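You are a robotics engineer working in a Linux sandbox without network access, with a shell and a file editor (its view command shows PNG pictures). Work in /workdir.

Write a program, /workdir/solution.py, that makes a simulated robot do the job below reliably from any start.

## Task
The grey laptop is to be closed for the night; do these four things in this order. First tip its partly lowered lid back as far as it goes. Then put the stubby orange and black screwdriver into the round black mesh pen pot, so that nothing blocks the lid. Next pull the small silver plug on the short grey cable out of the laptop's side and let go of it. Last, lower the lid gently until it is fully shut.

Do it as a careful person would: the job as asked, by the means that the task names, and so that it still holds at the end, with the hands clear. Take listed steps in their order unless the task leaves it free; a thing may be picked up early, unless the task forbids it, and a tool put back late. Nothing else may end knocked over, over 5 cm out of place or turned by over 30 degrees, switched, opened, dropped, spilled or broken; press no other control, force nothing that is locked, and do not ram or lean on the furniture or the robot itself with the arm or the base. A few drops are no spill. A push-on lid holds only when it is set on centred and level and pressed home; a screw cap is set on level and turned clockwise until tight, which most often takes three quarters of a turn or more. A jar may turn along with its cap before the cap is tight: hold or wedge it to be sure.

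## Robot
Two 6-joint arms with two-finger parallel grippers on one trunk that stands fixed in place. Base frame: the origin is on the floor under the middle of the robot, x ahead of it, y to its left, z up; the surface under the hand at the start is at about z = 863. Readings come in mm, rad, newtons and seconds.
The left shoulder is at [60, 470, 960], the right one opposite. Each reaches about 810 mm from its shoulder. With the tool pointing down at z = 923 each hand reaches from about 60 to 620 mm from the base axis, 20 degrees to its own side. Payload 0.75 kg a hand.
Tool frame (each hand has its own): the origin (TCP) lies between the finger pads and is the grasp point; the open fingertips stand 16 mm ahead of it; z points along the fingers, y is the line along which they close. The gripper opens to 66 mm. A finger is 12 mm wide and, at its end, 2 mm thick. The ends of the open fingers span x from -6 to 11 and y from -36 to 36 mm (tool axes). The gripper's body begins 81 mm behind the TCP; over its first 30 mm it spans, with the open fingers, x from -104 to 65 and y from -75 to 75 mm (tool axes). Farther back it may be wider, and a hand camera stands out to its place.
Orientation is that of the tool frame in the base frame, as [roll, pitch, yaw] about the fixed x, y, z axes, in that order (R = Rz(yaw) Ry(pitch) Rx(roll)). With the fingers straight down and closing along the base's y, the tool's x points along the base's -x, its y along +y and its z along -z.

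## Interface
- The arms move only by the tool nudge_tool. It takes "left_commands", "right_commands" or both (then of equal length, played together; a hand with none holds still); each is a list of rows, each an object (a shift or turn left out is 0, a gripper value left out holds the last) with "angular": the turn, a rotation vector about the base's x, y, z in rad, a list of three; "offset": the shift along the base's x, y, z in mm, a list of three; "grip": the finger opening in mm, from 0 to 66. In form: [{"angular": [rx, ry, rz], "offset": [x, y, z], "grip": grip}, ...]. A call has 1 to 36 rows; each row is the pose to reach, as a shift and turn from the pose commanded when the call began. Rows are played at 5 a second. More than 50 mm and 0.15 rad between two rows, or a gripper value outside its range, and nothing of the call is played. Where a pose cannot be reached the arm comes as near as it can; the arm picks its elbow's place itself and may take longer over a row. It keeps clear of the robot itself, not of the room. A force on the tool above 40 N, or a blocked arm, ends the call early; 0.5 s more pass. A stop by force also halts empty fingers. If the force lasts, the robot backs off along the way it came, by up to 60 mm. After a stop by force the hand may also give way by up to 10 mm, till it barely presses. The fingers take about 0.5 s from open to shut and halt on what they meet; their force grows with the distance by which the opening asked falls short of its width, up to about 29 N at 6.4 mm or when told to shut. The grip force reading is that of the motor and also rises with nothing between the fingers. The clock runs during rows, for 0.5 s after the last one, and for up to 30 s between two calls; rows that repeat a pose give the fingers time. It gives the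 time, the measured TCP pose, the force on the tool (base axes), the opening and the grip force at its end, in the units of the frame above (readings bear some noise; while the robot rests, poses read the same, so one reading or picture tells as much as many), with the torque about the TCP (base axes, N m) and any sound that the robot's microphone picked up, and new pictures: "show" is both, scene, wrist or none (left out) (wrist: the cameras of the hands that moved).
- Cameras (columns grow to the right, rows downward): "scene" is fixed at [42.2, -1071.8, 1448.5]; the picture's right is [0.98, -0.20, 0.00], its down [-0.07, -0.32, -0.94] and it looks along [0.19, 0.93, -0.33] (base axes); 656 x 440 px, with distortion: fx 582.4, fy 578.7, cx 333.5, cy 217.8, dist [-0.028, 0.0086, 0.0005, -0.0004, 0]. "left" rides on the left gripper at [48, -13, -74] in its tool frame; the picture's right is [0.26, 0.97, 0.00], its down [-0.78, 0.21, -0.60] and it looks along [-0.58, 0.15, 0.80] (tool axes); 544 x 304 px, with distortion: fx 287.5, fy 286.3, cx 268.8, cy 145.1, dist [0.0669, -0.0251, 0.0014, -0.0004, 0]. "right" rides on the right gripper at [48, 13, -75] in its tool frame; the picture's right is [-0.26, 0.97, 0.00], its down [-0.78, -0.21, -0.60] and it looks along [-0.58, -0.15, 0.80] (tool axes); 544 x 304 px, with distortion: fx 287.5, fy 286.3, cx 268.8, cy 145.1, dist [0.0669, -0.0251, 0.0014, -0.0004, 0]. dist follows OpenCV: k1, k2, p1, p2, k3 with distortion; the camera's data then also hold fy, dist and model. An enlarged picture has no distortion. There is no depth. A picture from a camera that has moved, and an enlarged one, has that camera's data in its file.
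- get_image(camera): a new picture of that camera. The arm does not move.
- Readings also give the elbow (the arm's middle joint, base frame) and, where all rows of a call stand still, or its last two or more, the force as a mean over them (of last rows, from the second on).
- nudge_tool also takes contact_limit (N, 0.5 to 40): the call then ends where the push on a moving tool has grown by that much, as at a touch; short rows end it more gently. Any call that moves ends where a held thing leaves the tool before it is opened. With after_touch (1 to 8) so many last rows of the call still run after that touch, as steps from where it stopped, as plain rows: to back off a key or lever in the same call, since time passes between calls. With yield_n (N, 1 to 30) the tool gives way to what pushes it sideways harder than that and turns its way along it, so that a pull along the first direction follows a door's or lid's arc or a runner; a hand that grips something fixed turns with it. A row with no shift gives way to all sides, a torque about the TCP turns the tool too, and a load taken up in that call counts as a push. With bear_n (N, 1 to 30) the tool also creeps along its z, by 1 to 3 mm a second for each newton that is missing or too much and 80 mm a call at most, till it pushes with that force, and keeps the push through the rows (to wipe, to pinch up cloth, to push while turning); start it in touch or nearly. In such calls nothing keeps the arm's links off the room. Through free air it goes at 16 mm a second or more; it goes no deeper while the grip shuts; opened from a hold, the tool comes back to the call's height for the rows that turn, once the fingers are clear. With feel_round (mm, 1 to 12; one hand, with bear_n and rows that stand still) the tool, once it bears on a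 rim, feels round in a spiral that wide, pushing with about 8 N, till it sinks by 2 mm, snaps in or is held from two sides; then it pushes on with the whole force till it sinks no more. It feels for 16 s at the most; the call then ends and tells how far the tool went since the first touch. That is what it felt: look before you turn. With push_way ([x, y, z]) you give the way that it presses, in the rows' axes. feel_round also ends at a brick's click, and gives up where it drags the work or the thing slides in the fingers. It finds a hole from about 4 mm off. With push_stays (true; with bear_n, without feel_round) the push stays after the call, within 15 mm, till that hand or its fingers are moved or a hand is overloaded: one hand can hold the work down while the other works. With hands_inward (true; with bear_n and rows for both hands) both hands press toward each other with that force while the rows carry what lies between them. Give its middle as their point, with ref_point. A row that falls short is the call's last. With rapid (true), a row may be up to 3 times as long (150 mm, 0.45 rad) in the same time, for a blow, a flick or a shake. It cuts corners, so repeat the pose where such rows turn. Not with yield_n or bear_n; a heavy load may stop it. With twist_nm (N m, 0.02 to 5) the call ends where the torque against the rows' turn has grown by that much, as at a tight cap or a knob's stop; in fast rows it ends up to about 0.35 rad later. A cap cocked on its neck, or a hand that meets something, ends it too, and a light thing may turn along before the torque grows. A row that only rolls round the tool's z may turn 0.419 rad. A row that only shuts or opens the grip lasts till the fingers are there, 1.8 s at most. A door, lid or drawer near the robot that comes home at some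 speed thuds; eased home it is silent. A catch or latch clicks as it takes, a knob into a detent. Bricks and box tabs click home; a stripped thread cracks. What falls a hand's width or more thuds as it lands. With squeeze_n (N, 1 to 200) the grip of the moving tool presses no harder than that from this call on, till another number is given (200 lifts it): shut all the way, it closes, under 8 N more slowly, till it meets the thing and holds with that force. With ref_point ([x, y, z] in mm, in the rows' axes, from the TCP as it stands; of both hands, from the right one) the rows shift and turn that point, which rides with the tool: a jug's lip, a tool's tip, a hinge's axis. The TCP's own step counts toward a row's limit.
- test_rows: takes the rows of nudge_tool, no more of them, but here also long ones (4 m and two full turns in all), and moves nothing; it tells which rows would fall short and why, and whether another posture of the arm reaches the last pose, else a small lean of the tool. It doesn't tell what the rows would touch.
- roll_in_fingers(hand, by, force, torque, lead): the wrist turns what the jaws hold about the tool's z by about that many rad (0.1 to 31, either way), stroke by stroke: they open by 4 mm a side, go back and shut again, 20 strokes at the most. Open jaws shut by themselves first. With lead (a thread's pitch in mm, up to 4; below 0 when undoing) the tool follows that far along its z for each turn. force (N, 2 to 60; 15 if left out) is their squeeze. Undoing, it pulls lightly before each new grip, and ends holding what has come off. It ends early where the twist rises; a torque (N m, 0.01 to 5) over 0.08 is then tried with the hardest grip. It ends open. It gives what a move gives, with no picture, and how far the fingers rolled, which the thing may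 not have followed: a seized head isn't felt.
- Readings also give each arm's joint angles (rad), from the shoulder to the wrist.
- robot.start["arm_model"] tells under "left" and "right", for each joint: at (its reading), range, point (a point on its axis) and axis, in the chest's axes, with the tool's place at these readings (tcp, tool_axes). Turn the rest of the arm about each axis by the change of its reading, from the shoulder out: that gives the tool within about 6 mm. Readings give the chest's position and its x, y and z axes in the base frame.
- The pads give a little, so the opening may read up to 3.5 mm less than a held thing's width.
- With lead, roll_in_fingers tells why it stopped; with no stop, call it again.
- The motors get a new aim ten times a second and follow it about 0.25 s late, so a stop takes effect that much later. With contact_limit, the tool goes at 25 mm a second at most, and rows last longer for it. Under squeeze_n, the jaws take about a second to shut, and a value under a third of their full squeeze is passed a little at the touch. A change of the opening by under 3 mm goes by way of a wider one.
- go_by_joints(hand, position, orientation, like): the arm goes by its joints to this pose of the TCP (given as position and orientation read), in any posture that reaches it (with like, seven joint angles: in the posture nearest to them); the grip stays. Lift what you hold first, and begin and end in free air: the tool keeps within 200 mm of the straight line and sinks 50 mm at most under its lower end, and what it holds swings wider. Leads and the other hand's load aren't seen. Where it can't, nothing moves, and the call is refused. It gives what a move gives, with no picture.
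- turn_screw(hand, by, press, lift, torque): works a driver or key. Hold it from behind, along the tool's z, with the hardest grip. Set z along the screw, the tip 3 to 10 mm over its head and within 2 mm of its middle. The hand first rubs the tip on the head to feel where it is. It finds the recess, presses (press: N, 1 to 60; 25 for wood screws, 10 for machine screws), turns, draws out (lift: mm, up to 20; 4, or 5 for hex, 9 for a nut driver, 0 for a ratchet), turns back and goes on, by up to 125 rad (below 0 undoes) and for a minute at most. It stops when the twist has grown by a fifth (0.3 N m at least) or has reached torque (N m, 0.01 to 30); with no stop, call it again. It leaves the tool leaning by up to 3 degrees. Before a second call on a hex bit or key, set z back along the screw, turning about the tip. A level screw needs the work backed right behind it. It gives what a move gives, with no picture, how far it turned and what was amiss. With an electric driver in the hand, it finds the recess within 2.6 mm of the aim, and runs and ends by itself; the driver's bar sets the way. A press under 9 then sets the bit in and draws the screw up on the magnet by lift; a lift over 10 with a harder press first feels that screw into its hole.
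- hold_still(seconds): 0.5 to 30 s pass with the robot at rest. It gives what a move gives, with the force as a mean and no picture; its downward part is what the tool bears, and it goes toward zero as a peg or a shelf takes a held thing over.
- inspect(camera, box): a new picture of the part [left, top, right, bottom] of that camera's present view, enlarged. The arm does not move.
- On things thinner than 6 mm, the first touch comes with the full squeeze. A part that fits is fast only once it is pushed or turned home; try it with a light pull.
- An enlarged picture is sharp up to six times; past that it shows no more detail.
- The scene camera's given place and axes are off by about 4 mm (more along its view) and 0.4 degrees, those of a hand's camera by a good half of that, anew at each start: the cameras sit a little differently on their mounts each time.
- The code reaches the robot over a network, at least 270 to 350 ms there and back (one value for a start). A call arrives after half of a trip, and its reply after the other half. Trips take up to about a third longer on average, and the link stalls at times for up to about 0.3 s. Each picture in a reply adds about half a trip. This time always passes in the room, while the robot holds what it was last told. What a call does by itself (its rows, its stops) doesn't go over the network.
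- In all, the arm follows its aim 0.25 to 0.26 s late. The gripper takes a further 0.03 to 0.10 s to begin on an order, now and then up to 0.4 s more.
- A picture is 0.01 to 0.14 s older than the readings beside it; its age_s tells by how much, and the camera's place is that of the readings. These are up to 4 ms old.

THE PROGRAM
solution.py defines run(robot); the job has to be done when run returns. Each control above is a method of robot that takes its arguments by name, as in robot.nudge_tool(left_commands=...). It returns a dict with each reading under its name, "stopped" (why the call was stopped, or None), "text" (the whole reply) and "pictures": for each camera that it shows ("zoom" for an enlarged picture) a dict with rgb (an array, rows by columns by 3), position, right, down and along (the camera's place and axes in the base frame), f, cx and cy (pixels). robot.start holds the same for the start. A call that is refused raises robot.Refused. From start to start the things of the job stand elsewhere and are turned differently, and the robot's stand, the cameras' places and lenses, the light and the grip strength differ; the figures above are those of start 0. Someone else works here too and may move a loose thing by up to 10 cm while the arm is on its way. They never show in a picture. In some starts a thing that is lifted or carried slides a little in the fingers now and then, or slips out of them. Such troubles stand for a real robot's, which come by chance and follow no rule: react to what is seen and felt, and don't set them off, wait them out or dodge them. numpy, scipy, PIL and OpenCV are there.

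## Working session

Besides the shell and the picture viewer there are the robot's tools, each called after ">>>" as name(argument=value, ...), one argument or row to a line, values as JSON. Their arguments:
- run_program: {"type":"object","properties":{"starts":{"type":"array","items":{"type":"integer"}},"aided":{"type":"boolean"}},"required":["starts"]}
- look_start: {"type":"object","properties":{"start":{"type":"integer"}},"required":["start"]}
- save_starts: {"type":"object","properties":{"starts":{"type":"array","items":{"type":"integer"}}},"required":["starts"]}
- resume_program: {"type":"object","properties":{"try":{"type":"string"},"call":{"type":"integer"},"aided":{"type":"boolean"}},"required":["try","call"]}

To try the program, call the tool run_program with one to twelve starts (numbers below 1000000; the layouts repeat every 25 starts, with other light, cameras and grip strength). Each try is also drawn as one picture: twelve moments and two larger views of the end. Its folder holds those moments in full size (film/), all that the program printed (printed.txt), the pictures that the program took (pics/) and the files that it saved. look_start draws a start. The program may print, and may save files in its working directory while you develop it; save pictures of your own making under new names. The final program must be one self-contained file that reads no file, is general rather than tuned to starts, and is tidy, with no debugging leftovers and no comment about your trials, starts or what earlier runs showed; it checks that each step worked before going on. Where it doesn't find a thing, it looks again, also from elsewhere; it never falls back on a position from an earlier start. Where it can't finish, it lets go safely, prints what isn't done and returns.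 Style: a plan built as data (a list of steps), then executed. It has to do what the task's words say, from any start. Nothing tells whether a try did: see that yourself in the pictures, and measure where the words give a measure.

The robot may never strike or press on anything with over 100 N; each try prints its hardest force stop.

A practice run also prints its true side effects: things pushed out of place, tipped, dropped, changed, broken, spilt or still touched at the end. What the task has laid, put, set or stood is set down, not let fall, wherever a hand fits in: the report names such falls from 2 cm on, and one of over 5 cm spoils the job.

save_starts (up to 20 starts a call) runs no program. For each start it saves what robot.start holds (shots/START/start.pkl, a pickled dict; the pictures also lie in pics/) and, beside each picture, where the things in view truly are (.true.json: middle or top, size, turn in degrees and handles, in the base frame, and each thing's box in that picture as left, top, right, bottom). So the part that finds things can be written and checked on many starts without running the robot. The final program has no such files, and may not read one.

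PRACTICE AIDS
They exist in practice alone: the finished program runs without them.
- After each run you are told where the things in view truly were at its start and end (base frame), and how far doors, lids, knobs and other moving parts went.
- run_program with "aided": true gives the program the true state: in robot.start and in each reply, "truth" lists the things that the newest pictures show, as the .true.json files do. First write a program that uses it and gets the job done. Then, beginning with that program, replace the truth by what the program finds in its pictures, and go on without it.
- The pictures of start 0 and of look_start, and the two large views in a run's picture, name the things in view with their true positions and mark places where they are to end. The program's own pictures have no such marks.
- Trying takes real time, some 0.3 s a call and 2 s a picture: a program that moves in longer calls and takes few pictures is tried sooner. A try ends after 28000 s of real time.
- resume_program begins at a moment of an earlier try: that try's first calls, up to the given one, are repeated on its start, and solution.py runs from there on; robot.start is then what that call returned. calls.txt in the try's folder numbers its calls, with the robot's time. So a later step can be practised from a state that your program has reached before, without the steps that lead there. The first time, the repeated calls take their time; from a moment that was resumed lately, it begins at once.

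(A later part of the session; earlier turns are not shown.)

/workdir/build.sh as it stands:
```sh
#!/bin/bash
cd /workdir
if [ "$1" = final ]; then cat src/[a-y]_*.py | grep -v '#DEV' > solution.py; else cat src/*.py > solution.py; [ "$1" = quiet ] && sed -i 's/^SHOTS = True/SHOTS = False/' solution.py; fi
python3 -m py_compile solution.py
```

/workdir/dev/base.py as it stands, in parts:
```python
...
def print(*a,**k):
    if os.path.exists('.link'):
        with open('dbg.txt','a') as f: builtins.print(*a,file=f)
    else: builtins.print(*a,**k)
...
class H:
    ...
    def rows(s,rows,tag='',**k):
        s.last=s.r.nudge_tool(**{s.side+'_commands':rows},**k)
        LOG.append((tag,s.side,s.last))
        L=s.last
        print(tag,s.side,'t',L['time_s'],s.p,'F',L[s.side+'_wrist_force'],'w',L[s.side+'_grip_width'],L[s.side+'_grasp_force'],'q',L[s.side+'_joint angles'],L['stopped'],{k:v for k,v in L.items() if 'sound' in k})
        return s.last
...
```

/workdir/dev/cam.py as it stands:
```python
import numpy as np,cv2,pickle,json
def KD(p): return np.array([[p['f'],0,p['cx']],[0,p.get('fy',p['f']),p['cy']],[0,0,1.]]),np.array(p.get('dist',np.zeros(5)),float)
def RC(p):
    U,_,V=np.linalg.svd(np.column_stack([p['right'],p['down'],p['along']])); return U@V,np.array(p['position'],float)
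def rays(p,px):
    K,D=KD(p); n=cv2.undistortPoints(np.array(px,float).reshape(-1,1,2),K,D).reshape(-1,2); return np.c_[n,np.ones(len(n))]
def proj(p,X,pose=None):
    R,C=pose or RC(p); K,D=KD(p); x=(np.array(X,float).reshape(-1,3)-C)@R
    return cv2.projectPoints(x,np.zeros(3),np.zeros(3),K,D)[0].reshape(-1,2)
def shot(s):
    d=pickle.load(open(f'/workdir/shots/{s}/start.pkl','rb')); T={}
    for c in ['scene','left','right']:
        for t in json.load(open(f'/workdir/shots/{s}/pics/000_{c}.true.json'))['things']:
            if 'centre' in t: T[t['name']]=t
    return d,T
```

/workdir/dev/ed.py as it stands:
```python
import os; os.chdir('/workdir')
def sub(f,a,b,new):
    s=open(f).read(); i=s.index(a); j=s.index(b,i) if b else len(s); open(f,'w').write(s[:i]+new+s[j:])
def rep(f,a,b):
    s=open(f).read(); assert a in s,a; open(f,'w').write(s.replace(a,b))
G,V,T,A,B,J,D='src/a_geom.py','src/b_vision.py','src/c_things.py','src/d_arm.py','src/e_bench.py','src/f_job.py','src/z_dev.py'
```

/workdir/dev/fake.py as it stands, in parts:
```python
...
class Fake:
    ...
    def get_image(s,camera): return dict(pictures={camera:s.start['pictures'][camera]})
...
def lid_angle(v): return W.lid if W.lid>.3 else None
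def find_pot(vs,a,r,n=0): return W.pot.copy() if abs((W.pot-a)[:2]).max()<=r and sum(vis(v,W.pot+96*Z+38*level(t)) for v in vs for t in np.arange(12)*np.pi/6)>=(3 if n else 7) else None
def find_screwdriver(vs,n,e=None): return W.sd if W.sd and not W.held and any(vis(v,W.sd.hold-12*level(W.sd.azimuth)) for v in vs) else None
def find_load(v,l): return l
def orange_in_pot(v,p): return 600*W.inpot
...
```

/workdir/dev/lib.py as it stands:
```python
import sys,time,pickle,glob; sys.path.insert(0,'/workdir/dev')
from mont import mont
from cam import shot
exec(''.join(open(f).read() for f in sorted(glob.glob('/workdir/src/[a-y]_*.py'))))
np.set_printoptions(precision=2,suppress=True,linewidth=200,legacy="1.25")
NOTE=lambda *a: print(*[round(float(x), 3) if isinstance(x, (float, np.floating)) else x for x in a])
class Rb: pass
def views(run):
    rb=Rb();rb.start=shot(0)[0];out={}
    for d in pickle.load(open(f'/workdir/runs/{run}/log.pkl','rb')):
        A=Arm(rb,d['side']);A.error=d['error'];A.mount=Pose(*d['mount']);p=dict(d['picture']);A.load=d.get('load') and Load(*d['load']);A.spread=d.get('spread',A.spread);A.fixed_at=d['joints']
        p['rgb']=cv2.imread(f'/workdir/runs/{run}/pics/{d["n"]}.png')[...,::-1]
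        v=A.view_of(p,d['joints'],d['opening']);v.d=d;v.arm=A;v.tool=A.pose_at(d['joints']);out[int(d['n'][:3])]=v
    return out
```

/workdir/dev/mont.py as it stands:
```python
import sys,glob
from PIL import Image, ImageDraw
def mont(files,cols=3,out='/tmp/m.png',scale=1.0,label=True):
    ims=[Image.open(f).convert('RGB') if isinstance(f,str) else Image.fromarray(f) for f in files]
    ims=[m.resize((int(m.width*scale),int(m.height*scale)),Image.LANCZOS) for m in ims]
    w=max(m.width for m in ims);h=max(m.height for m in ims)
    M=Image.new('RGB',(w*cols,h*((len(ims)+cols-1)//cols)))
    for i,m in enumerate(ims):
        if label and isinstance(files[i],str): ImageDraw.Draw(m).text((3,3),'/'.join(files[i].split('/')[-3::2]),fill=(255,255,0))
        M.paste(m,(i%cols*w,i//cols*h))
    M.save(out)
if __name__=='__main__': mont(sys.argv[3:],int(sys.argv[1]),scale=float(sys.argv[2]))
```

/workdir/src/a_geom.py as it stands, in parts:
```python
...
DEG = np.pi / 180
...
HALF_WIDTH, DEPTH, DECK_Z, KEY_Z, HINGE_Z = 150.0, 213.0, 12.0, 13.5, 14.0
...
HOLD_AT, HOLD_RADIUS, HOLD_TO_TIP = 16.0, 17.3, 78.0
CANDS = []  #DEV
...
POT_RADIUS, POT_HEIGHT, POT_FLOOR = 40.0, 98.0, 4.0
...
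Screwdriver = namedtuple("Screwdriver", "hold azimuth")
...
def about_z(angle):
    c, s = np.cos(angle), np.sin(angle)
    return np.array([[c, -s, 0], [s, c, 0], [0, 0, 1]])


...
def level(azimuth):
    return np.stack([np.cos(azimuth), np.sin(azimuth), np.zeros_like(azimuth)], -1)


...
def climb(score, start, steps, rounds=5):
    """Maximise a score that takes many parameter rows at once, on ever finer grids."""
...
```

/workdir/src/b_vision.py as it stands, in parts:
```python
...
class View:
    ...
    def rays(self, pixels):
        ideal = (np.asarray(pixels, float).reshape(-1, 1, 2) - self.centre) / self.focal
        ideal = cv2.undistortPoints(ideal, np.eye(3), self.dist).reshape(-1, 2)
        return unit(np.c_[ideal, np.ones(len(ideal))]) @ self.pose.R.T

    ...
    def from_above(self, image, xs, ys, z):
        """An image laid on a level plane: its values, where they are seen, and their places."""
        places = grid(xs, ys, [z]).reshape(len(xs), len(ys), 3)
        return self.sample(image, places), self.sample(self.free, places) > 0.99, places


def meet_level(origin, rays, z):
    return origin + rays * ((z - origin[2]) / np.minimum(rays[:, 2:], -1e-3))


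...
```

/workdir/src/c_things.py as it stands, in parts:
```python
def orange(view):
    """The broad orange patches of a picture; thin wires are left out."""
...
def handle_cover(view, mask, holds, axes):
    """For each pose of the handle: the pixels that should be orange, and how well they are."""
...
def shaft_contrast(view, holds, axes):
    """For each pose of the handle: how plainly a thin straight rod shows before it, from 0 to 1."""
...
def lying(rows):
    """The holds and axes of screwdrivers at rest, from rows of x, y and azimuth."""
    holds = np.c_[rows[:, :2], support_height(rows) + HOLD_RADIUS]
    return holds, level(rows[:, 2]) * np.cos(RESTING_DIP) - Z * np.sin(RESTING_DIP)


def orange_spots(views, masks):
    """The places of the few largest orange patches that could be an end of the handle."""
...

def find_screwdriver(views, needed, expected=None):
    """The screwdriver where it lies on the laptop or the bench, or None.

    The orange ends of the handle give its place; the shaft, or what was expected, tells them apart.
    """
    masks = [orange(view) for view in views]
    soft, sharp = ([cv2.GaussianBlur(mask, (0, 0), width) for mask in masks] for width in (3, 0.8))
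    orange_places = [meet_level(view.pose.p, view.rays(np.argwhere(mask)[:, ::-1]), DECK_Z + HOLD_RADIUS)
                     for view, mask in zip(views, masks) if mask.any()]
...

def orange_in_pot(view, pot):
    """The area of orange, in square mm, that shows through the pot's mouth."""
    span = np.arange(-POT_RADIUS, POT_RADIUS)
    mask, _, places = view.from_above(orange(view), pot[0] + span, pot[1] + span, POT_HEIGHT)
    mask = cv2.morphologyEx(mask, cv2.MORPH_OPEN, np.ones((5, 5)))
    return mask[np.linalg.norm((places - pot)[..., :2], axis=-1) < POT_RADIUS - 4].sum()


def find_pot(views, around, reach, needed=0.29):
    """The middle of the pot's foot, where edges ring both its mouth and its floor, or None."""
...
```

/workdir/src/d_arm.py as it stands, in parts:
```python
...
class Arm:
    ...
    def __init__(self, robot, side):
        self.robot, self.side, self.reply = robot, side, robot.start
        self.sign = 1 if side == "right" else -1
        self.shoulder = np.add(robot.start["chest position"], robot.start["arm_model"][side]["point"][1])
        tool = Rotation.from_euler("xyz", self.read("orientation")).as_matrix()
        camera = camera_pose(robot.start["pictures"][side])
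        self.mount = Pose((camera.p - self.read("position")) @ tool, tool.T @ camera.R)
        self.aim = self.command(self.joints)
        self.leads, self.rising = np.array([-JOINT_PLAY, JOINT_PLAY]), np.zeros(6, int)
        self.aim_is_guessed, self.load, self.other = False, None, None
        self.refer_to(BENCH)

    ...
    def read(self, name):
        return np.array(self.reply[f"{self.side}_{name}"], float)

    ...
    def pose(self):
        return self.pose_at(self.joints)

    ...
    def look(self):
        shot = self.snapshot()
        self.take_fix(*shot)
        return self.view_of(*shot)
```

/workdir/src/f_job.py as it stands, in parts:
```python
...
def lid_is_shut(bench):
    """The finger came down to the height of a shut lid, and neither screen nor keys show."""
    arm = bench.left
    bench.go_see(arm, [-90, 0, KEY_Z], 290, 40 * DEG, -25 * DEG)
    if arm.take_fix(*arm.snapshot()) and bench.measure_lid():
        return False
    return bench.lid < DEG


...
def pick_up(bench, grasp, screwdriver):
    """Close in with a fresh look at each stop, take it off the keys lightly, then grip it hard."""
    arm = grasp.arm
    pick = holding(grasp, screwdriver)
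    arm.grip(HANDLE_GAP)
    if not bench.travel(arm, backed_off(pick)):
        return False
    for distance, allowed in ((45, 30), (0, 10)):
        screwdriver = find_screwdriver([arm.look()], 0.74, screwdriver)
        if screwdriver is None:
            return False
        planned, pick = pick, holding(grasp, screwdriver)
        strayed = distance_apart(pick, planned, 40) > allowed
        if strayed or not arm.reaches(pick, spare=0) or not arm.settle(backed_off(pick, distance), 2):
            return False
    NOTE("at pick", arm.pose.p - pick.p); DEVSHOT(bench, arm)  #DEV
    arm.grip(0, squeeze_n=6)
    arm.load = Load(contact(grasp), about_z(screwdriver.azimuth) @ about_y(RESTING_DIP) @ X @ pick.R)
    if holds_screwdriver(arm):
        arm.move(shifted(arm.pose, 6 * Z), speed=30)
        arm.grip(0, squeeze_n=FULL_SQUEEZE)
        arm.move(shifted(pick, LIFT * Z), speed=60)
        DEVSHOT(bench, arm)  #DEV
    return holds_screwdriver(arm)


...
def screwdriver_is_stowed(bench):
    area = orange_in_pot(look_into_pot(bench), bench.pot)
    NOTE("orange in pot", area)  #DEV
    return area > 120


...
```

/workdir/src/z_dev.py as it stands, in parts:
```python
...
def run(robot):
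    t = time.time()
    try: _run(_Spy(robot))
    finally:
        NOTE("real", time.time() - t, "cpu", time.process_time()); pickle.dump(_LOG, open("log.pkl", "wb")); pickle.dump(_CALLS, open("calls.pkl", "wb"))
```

```bash
cd /workdir; grep -m3 "^screwdriver" runs/023_start321/dbg.txt; python3 dev/mont.py 2 1 runs/023_start314/pics/100_right.png runs/023_start321/pics/069_right.png runs/023_start321/pics/086_right.png $(ls runs/023_start314/pics/*_left.png | tail -1)
```

```text
screwdriver Screwdriver(hold=array([-111.29,  -77.95,   30.8 ]), azimuth=3.4161255787892264) 0.961
screwdriver Screwdriver(hold=array([-109.9 ,  -80.59,   30.8 ]), azimuth=3.390658503988659) 1.014
screwdriver Screwdriver(hold=array([-128.88,  -84.72,   29.3 ]), azimuth=0.32453292519943294) 0.832
```

View /tmp/m.png

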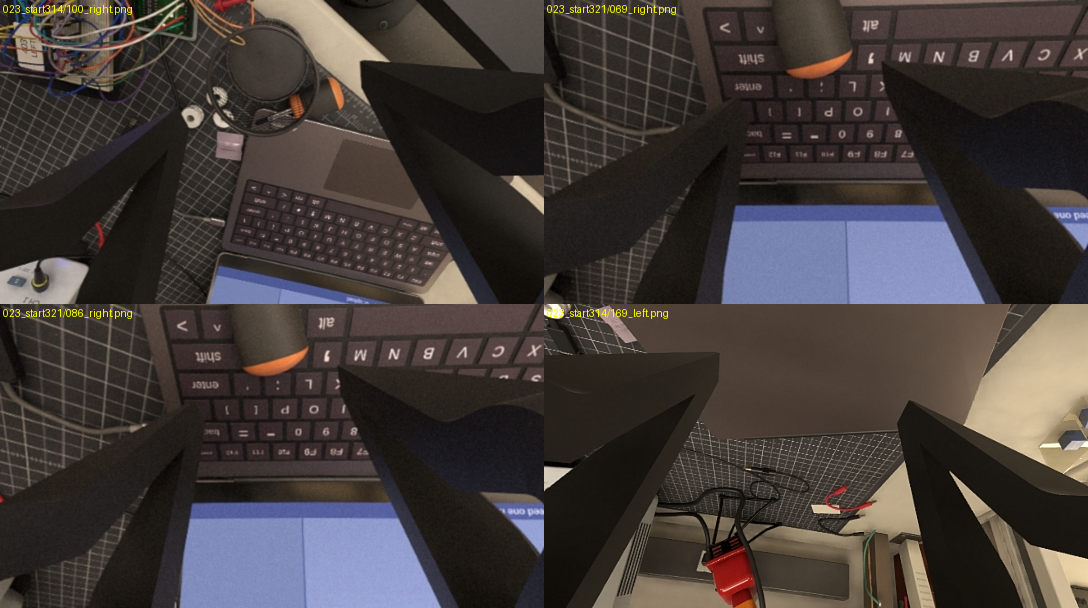

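```bash
cd /workdir; cat > dev/t_inpot.py <<'E'
exec(open('/workdir/dev/lib.py').read())
import re
num=lambda s:[float(x) for x in re.findall(r'-?\d+\.?\d*(?:e-?\d+)?',s)]
R=[]
for d in sorted(glob.glob('/workdir/runs/0[12]*')):
    run=d.split('/')[-1]
    try: V=views(run);L=open(d+'/dbg.txt').read().split('\n')
    except Exception: continue
    for l in L:
        if l.startswith('  fix'): n=int(num(l)[0])
        if l.startswith('pot'): pot=np.r_[num(l)[:2],0]
        if l.startswith('orange in'):
            v=V[n];span=np.arange(-40,40);a=[]
            for z,r in((58,30),(58,34)):
                m,_,P=v.from_above(orange(v),pot[0]+span,pot[1]+span,z);m=cv2.morphologyEx(m,cv2.MORPH_OPEN,np.ones((5,5)))
                a.append(round(m[np.linalg.norm((P-pot)[...,:2],axis=-1)<r].sum()))
            R.append((a,round(num(l)[0]),run,n,(v.pose.p-pot).round().tolist()))
R.sort()
for r in R[:12]+R[-2:]: print(r)
print(len(R))
E
python3 dev/t_inpot.py; cat dev/t_sd3.py dev/sdset.py | cut -c1-240
```

```text
([0, 0], 0, '012_start16', 118, [-29.0, 10.0, 305.0])
([0, 0], 0, '012_start16', 189, [-27.0, 11.0, 306.0])
([0, 0], 0, '012_start16', 257, [-29.0, 10.0, 308.0])
([0, 0], 0, '012_start16', 324, [-29.0, 10.0, 306.0])
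([0, 0], 0, '012_start21', 120, [-23.0, 19.0, 306.0])
([0, 0], 0, '012_start21', 191, [-23.0, 15.0, 306.0])
([0, 0], 0, '012_start21', 259, [-24.0, 19.0, 306.0])
([0, 0], 0, '012_start21', 325, [-25.0, 18.0, 306.0])
([0, 0], 0, '012_start21', 391, [-25.0, 18.0, 305.0])
([0, 0], 0, '012_start24', 95, [-28.0, 13.0, 309.0])
([0, 0], 0, '012_start24', 237, [-24.0, 15.0, 308.0])
([0, 0], 0, '012_start24', 371, [-25.0, 12.0, 308.0])
([887, 1036], 756, '023_start321', 424, [-25.0, 19.0, 309.0])
([906, 1069], 843, '013_start104', 81, [-27.0, 15.0, 312.0])
91
exec(open('/workdir/dev/lib.py').read())
from multiprocessing import Pool
NOTE=lambda *a:None
S=pickle.load(open('/tmp/sdset.pkl','rb'))
TRUE={'012_start16':([-131,26],254),'012_start21':([-110,-79],196),'012_start35':([-203,-25],3)}
def one(i):
    run,n,pic,pose,free,h,az=S[i]
    if run in TRUE: h,az=np.r_[TRUE[run][0],30.],TRUE[run][1]*DEG
    v=View(pic,Pose(*pose),free);CANDS.clear();t=time.time()
    s=find_screwdriver([v],.5);t=time.time()-t
    good=lambda r:np.cos(r[2]-az)>.9 and np.linalg.norm(r[:2]-h[:2])<12
    whole=v.sample(v.free,np.array([h+l*level(az) for l in(-16,0,37,60)])).min()>.5
    return run[-2:],n,round(max([c[0] for c in CANDS if good(c[1])],default=0),2),round(max([c[0] for c in CANDS if not good(c[1])],default=0),2),int(whole),round(np.linalg.norm(v.pose.p-h)),round(t,1)
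R=Pool().map(one,range(len(S)))
A=np.array([r[2:] for r in R]);d=A[:,0]-A[:,1]
for nm,m in(('far whole',(A[:,2]>0)&(A[:,3]>200)),('far part',(A[:,2]==0)&(A[:,3]>200)),('close',A[:,3]<=200)):
    print(nm,m.sum(),'true',np.percentile(A[m,0],[0,5,50,100]),'false',np.percentile(A[m,1],[50,95,100]),'margin',np.percentile(d[m],[0,5,25,50]))
print([R[i] for i in np.argsort(d)[:12]],A[:,4].max())
exec(open('/workdir/dev/lib.py').read())
import re,os
out=[]
for d in sorted(glob.glob('/workdir/runs/0*')):
    run=d.split('/')[-1]
    if run<'008' or not os.path.exists(d+'/log.pkl'): continue
    try: V=views(run)
    except Exception as e: print(run,e); continue
    ns=[];k=0;close=False
    for l in open(d+'/dbg.txt'):
        m=re.search(r'fix \w+ pic (\d+)',l)
        if m: ns.append(int(m.group(1)))
        if l.startswith('grasp'): close=True
        if l.startswith(('at pick','STEP')): close=False
        if l.startswith('screwdriver'):
            use=ns[-2:];ns=[]
            if 'None' in l: continue
            h=np.array(eval(re.search(r'\[.*?\]',l).group(0)));az=float(re.search(r'azimuth=(?:np.float64\()?(-?[\d.]+)',l).group(1))
            for n in (use[-1:] if close else use):
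                v=V[n]; out.append((run,n,v.picture,tuple(v.pose),v.free,h,az))
            k+=1
            if k==(2 if run[-2:] in('16','21','35') else 6): break
pickle.dump(out,open('/tmp/sdset.pkl','wb'));print(len(out))
```

```bash
cd /workdir; sed -i 's/^for r in R\[:12\]+R\[-2:\]/for r in [r for r in R if r[1]][:6]/' dev/t_inpot.py; python3 dev/t_inpot.py
python3 - <<'E'
exec(open('dev/ed.py').read())
sub(T,'def find_screwdriver(views, needed, expected=None):','def find_pot','''def handle_overlap(views, masks, spot, blur):
    """A score for rows of resting poses: how well each explains the orange round a spot, up to 1."""
    places = [meet_level(view.pose.p, view.rays(np.argwhere(mask)[:, ::-1]), DECK_Z + HOLD_RADIUS)
              for view, mask in zip(views, masks) if mask.any()]
    seen = sum((np.linalg.norm(some - spot, axis=1) < 75).sum() for some in places)
    masks = [cv2.GaussianBlur(mask, (0, 0), blur) for mask in masks]

    def overlap(rows):
        due, hits = np.sum([handle_cover(view, mask, *lying(rows)) for view, mask in zip(views, masks)], 0)
        return 2 * hits / (due + seen + 40)

    return overlap


def find_screwdriver(views, needed):
    """The screwdriver where it lies on the laptop or the bench, or None.

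    The orange ends of the handle give its place, and the shaft tells them apart.
    """
    masks = [orange(view) for view in views]

    def shaft(rows):
        return 0.2 * np.max([shaft_contrast(view, *lying(rows)) for view in views], 0)

    best, best_score, azimuths = None, needed, np.arange(0, 360, 10) * DEG
    for spot in orange_spots(views, masks):
        coarse, fine = (handle_overlap(views, masks, spot, blur) for blur in (3, 0.8))
        for behind in (-12, 10, 31):
            guesses = np.c_[(spot - behind * level(azimuths))[:, :2], azimuths]
            row, _ = climb(coarse, guesses[coarse(guesses).argmax()], (4, 4, 0.2), 2)
            row, score = climb(lambda rows: fine(rows) + shaft(rows), row, (1, 1, 0.05), 2)
            if score > best_score:
                best, best_score = Screwdriver(lying(row[None])[0][0], row[2]), score
            CANDS.append((score, row))  #DEV
    NOTE("screwdriver", best, best_score)  #DEV
    return best


def refind_screwdriver(view, known):
    """The screwdriver from close by, where only a part of it shows; None if it is not as known."""
    def unturned(rows):
        return -2 * (rows[:, 2] - known.azimuth) ** 2

    row = [*known.hold[:2], known.azimuth]
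    for blur, step in ((3, 4), (0.8, 1)):
        overlap = handle_overlap([view], [orange(view)], known.hold, blur)
        row, score = climb(lambda rows: overlap(rows) + unturned(rows), row, (step, step, step / 30), 2)
    found = Screwdriver(lying(row[None])[0][0], row[2])
    CANDS.append((score, row)); NOTE("screwdriver", found if score > 0.55 else None, score)  #DEV
    return found if score > 0.55 else None


def orange_in_pot(views, pot):
    """The area in square mm, inside the pot and a little over halfway up, that is orange in every view."""
    span = np.arange(-POT_RADIUS, POT_RADIUS)
    masks = [view.from_above(orange(view), pot[0] + span, pot[1] + span, 0.6 * POT_HEIGHT)[0] for view in views]
    mask = cv2.morphologyEx(np.min(masks, 0), cv2.MORPH_OPEN, np.ones((5, 5)))
    return mask[np.hypot(span, span[:, None]) < POT_RADIUS - 10].sum()


''')
rep(J,'find_screwdriver([arm.look()], 0.74, screwdriver)','refind_screwdriver(arm.look(), screwdriver)')
E
cat > dev/t_close.py <<'E'
exec(open('/workdir/dev/lib.py').read())
import re
from multiprocessing import Pool
NOTE=lambda *a:None
num=lambda s:[float(x) for x in re.findall(r'-?\d+\.?\d*(?:e-?\d+)?',s.replace('float64',''))]
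def one(d):
    run=d.split('/')[-1];R=[]
    try: V=views(run);L=open(d+'/dbg.txt').read().split('\n')
    except Exception: return []
    far=None;k=0
    for l in L:
        if l.startswith('  fix'): n=int(num(l)[0])
        if l.startswith('screwdriver'):
            if V[n].d['opening']>60:
                if 'None' not in l: x=num(l);far=Screwdriver(np.array(x[:3]),x[3])
            elif k<6:
                k+=1;CANDS.clear();refind_screwdriver(V[n],far);s,r=CANDS[-1]
                CANDS.clear();refind_screwdriver(V[n],far._replace(azimuth=far.azimuth+35*DEG));s2,r2=CANDS[-1]
                R.append((round(s,2),run,n,((r[:2]-far.hold[:2])@about_z(far.azimuth)[:2,:2]).round(1).tolist(),round((r[2]-far.azimuth)/DEG),round(s2,2),round((r2[2]-far.azimuth)/DEG)))
    return R
R=sorted(sum(Pool().map(one,sorted(glob.glob('/workdir/runs/01[3-9]*')+glob.glob('/workdir/runs/0[2-9]*'))),[]))
for r in R[:14]: print(r)
A=np.array([[r[0],*r[3],*r[4:]] for r in R if r[0]>.55]);print(len(A));print(np.percentile(A,[0,5,50,95,100],axis=0))
E
OMP_NUM_THREADS=1 python3 dev/t_close.py
```

```text
([1, 34], 142, '023_start314', 100, [-55.0, -1.0, 301.0])
([510, 648], 468, '023_start306', 93, [-29.0, 11.0, 310.0])
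([684, 836], 632, '023_start312', 122, [-26.0, 19.0, 308.0])
([695, 851], 672, '022_start311', 123, [-26.0, 18.0, 311.0])
([708, 860], 664, '022_start309', 91, [-26.0, 12.0, 305.0])
([731, 879], 688, '013_start101', 82, [-29.0, 15.0, 309.0])
91
(0.0, '013_start100', 91, [0.0, 0.0], 0, 0.0, 35)
(0.0, '022_start300', 71, [0.0, 0.0], 0, 0.0, 35)
(0.0, '023_start314', 69, [0.0, 0.0], 0, 0.0, 35)
(0.7, '023_start321', 104, [1.4, 1.1], -1, 0.34, 24)
(0.71, '023_start321', 69, [1.9, -0.5], 1, 0.38, 24)
(0.71, '023_start321', 120, [1.5, -0.4], 1, 0.42, 17)
(0.72, '023_start321', 86, [1.9, -0.5], 1, 0.4, 24)
(0.72, '023_start321', 136, [1.5, -0.4], 1, 0.4, 21)
(0.72, '023_start321', 152, [1.7, 0.6], 0, 0.36, 24)
(0.73, '017_start21', 75, [-1.0, 0.3], 0, 0.42, 27)
(0.77, '015_start21', 55, [1.6, 0.1], 0, 0.37, 23)
(0.78, '013_start21', 55, [1.6, 0.1], 0, 0.39, 19)
(0.78, '013_start21', 60, [0.6, 0.3], 5, 0.4, 26)
(0.78, '017_start21', 71, [1.1, 0.2], 0, 0.38, 18)
167
[[ 0.7  -3.8  -2.9  -4.    0.34 17.  ]
 [ 0.78 -2.4  -1.4  -2.    0.4  22.  ]
 [ 0.92 -0.3   0.    0.    0.73 29.  ]
 [ 0.95  1.57  1.31  1.    0.78 32.  ]
 [ 0.96  3.4   2.6   5.    0.8  33.  ]]
```

```bash
cd /workdir; python3 - <<'E'
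exec(open('dev/ed.py').read())
sub(T,'def orange_in_pot(views, pot):','def find_pot','''def orange_in_pot(view, pot):
    """The area of orange, in square mm, that a view from above shows well inside the pot's wall."""
    span = np.arange(-POT_RADIUS, POT_RADIUS)
    mask = view.from_above(orange(view), pot[0] + span, pot[1] + span, 0.6 * POT_HEIGHT)[0]
    mask = cv2.morphologyEx(mask, cv2.MORPH_OPEN, np.ones((5, 5)))
    return mask[np.hypot(span, span[:, None]) < POT_RADIUS - 10].sum()


''')
rep(J,'return area > 120','return area > 150')
rep(J,'((45, 30), (0, 10))','((45, 15), (0, 10))')
rep(J,'return bench.lid < DEG','return bench.lid < 0.6 * DEG')
import pickle
s=pickle.load(open('shots/0/start.pkl','rb'))
print(s['arm_model']['left']['point'][1],s['arm_model']['right']['point'][1],s['chest position'])
for i in (14,201,205): 
    t=pickle.load(open(f'shots/{i}/start.pkl','rb'));print(t['arm_model']['left']['point'][1],t['chest position'])
rep(D,"    t = time.time()\n","""    t = time.time()
    if robot.start["time_s"] > 1:
        robot.start["pictures"] = {c: robot.get_image(camera=c)["pictures"][c] for c in ("left", "right", "scene")}
        robot.start.setdefault("arm_model", %r)
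"""%{k:{'point':[0,list(map(float,s['arm_model'][k]['point'][1]))]} for k in('left','right')})
E
sed -i 's/^def find_load(v,l): return l/def refind_screwdriver(v,k): return find_screwdriver([v],0)/' dev/fake.py; ./build.sh
```

```text
[60.0, 470.0, 0.0] [60.0, -470.0, 0.0] [0.0, 0.0, 960.1]
[60.0, 470.0, 0.0] [-0.1, 0.1, 959.9]
[60.0, 470.0, 0.0] [-0.0, -0.1, 960.1]
[60.0, 470.0, 0.0] [0.0, -0.1, 960.0]
```

>>> resume_program(
  try="023_start314",
  call=76,
)

```text
start 314: the program ran to its end; ended at 488 s after 151 calls; force stops 0; side effects: none; picture: runs/024_start314/film.png
truly, at the start (base frame, mm): laptop lid middle [475.0, 103.0, 975.0], turned to 70.0 degrees (shut 0.0, open 130.0); stubby screwdriver middle [344.0, 91.0, 892.0], turned 71.0 degrees; pen pot top [325.0, -123.0, 867.0], turned -90.0 degrees; silver adapter plug middle [530.0, -53.0, 870.0], turned 23.0 degrees; ring mint middle [493.0, -404.0, 990.0], turned -90.0 degrees; cardboard shuttle plate middle [515.0, -435.0, 990.0], turned to -0.0 degrees (shut -60.0, open 110.0); cardboard mint feeder middle [528.0, -456.0, 985.0], turned -90.0 degrees; yellow sensor jumper wire middle [433.0, -320.0, 954.0]; brown servo wire middle [419.0, -506.0, 896.0]; red servo wire middle [419.0, -509.0, 896.0]; yellow servo wire middle [420.0, -512.0, 895.0]; orange sensor jumper wire middle [442.0, -323.0, 947.0]; teal servo jumper wire middle [387.0, -401.0, 882.0]; orange link wire middle [356.0, -292.0, 924.0]; teal link wire middle [391.0, -331.0, 909.0]; blue servo jumper wire middle [381.0, -406.0, 878.0]
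truly, at the end (base frame, mm): laptop lid middle [569.0, 143.0, 955.0], turned to 130.0 degrees (shut 0.0, open 130.0); stubby screwdriver middle [342.0, -68.0, 880.0], turned -16.0 degrees; pen pot top [326.0, -124.0, 867.0], turned -91.0 degrees; silver adapter plug middle [530.0, -53.0, 870.0], turned 23.0 degrees; orange link wire middle [356.0, -292.0, 924.0]; yellow sensor jumper wire middle [433.0, -320.0, 954.0]; purple link wire middle [343.0, -286.0, 922.0]; ring mint middle [493.0, -404.0, 990.0], turned -90.0 degrees; orange sensor jumper wire middle [442.0, -323.0, 947.0]; tall yellow link wire middle [372.0, -279.0, 924.0]; teal link wire middle [391.0, -331.0, 909.0]; long blue link wire middle [401.0, -285.0, 924.0]; violet sensor jumper wire middle [451.0, -315.0, 944.0]; rear white controller jumper wire middle [372.0, -242.0, 933.0]; black binding post nut middle [345.0, -368.0, 880.0], turned -90.0 degrees; cardboard shuttle plate middle [515.0, -435.0, 990.0], turned to -0.0 degrees (shut -60.0, open 110.0)
truly, parts that move: laptop lid turns from 0 (shut) to 130 (open) degrees: 70 at the start, 70 to 130 on the way, 130 at the end; cardboard shuttle plate turns from -60 (shut) to 110 (open) degrees: -0 at the start, -0 to -0 on the way, -0 at the end; space key slides from 0 (shut) to 1 (open) mm: -0 at the start, -0 to -0 on the way, -0 at the end; menu key slides from 0 (shut) to 1 (open) mm: -0 at the start, -0 to -0 on the way, -0 at the end; v key slides from 0 (shut) to 1 (open) mm: -0 at the start, -0 to 0.2 on the way, -0 at the end; b key slides from 0 (shut) to 1 (open) mm: -0 at the start, -0 to 0.2 on the way, -0 at the end; c key slides from 0 (shut) to 1 (open) mm: -0 at the start, -0 to -0 on the way, -0 at the end; left alt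 key slides from 0 (shut) to 1 (open) mm: -0 at the start, -0 to -0 on the way, -0 at the end
Stopped: the screwdriver lies where no hand can take it. Not done: put the screwdriver into the pen pot, pull the plug, shut the lid.
```

```bash
cd /workdir; python3 dev/dig.py 024 | cut -c1-1200
```

```text
024_start314 
  TIP0 lap[507, 113, 863, 22, 130] FARlT[1,6,5,131,1.0,0.14] l[208,208,206] pushed[-0.1,-0.9,0.9] lid130.5(0.29) lid130.5(0.30) 
  PUT0 FARrT[-17,14,10,126,0.904,0.16] r[208,208,207] pot(-261,-149 0.46/0.24) sd-None sd-None sd-None sd-None sd(-218,-121,318° 0.71) sd(-244,-83,307° 0.99) GRASP r12>y15,59° nofix sd(-244,-83,308° 0.92) nofix sd(-244,-82,307° 0.94) atpick[0.6,0.1,1.6] **#75 ['stopped in row 3 (right hand): the held thing left the tool; the commanded pose is now the measured one']** **#76 ['stopped in row 2 (right hand): the held thing left the tool; the commanded pose is now the measured one']** sd-None sd-None sd-None sd-None ARR16 sd(-228,-114,270° 0.77) sd(-246,-85,314° 1.03) !!<run_path>.Trouble: the screwdriver lies where no hand can take it 
  PUT1 lap[505, 110, 863, 22, 129] FARrT[-18,12,7,126,0.888,0.14] JUMP227:10 JUMP229:11 JUMP231:10 r[210,212,212] pot(-259,-149 0.45/0.24) sd-None sd-None sd-None sd-None FARlT[-3,4,3,131,1.0,0.14] JUMP252:9 JUMP254:7 JUMP257:8 l[211,211,211] sd(-206,-122,132° 0.77) sd(-246,-84,314° 1.05) !!<run_path>.Trouble: the screwdriver lies where no hand can take it real[336.2,18.1]
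```

```bash
cd /workdir && ls && wc -l src/*.py && ls runs | tail -20
```

```text
__pycache__
build.sh
dev
pics
runs
shots
solution.py
src
start0
tab.py
  174 src/a_geom.py
  195 src/b_vision.py
  182 src/c_things.py
  260 src/d_arm.py
  175 src/e_bench.py
  426 src/f_job.py
   50 src/z_dev.py
 1462 total
022_start305
022_start306
022_start307
022_start308
022_start309
022_start310
022_start311
023_start306
023_start312
023_start313
023_start314
023_start315
023_start316
023_start317
023_start318
023_start319
023_start320
023_start321
023_start322
024_start314
```

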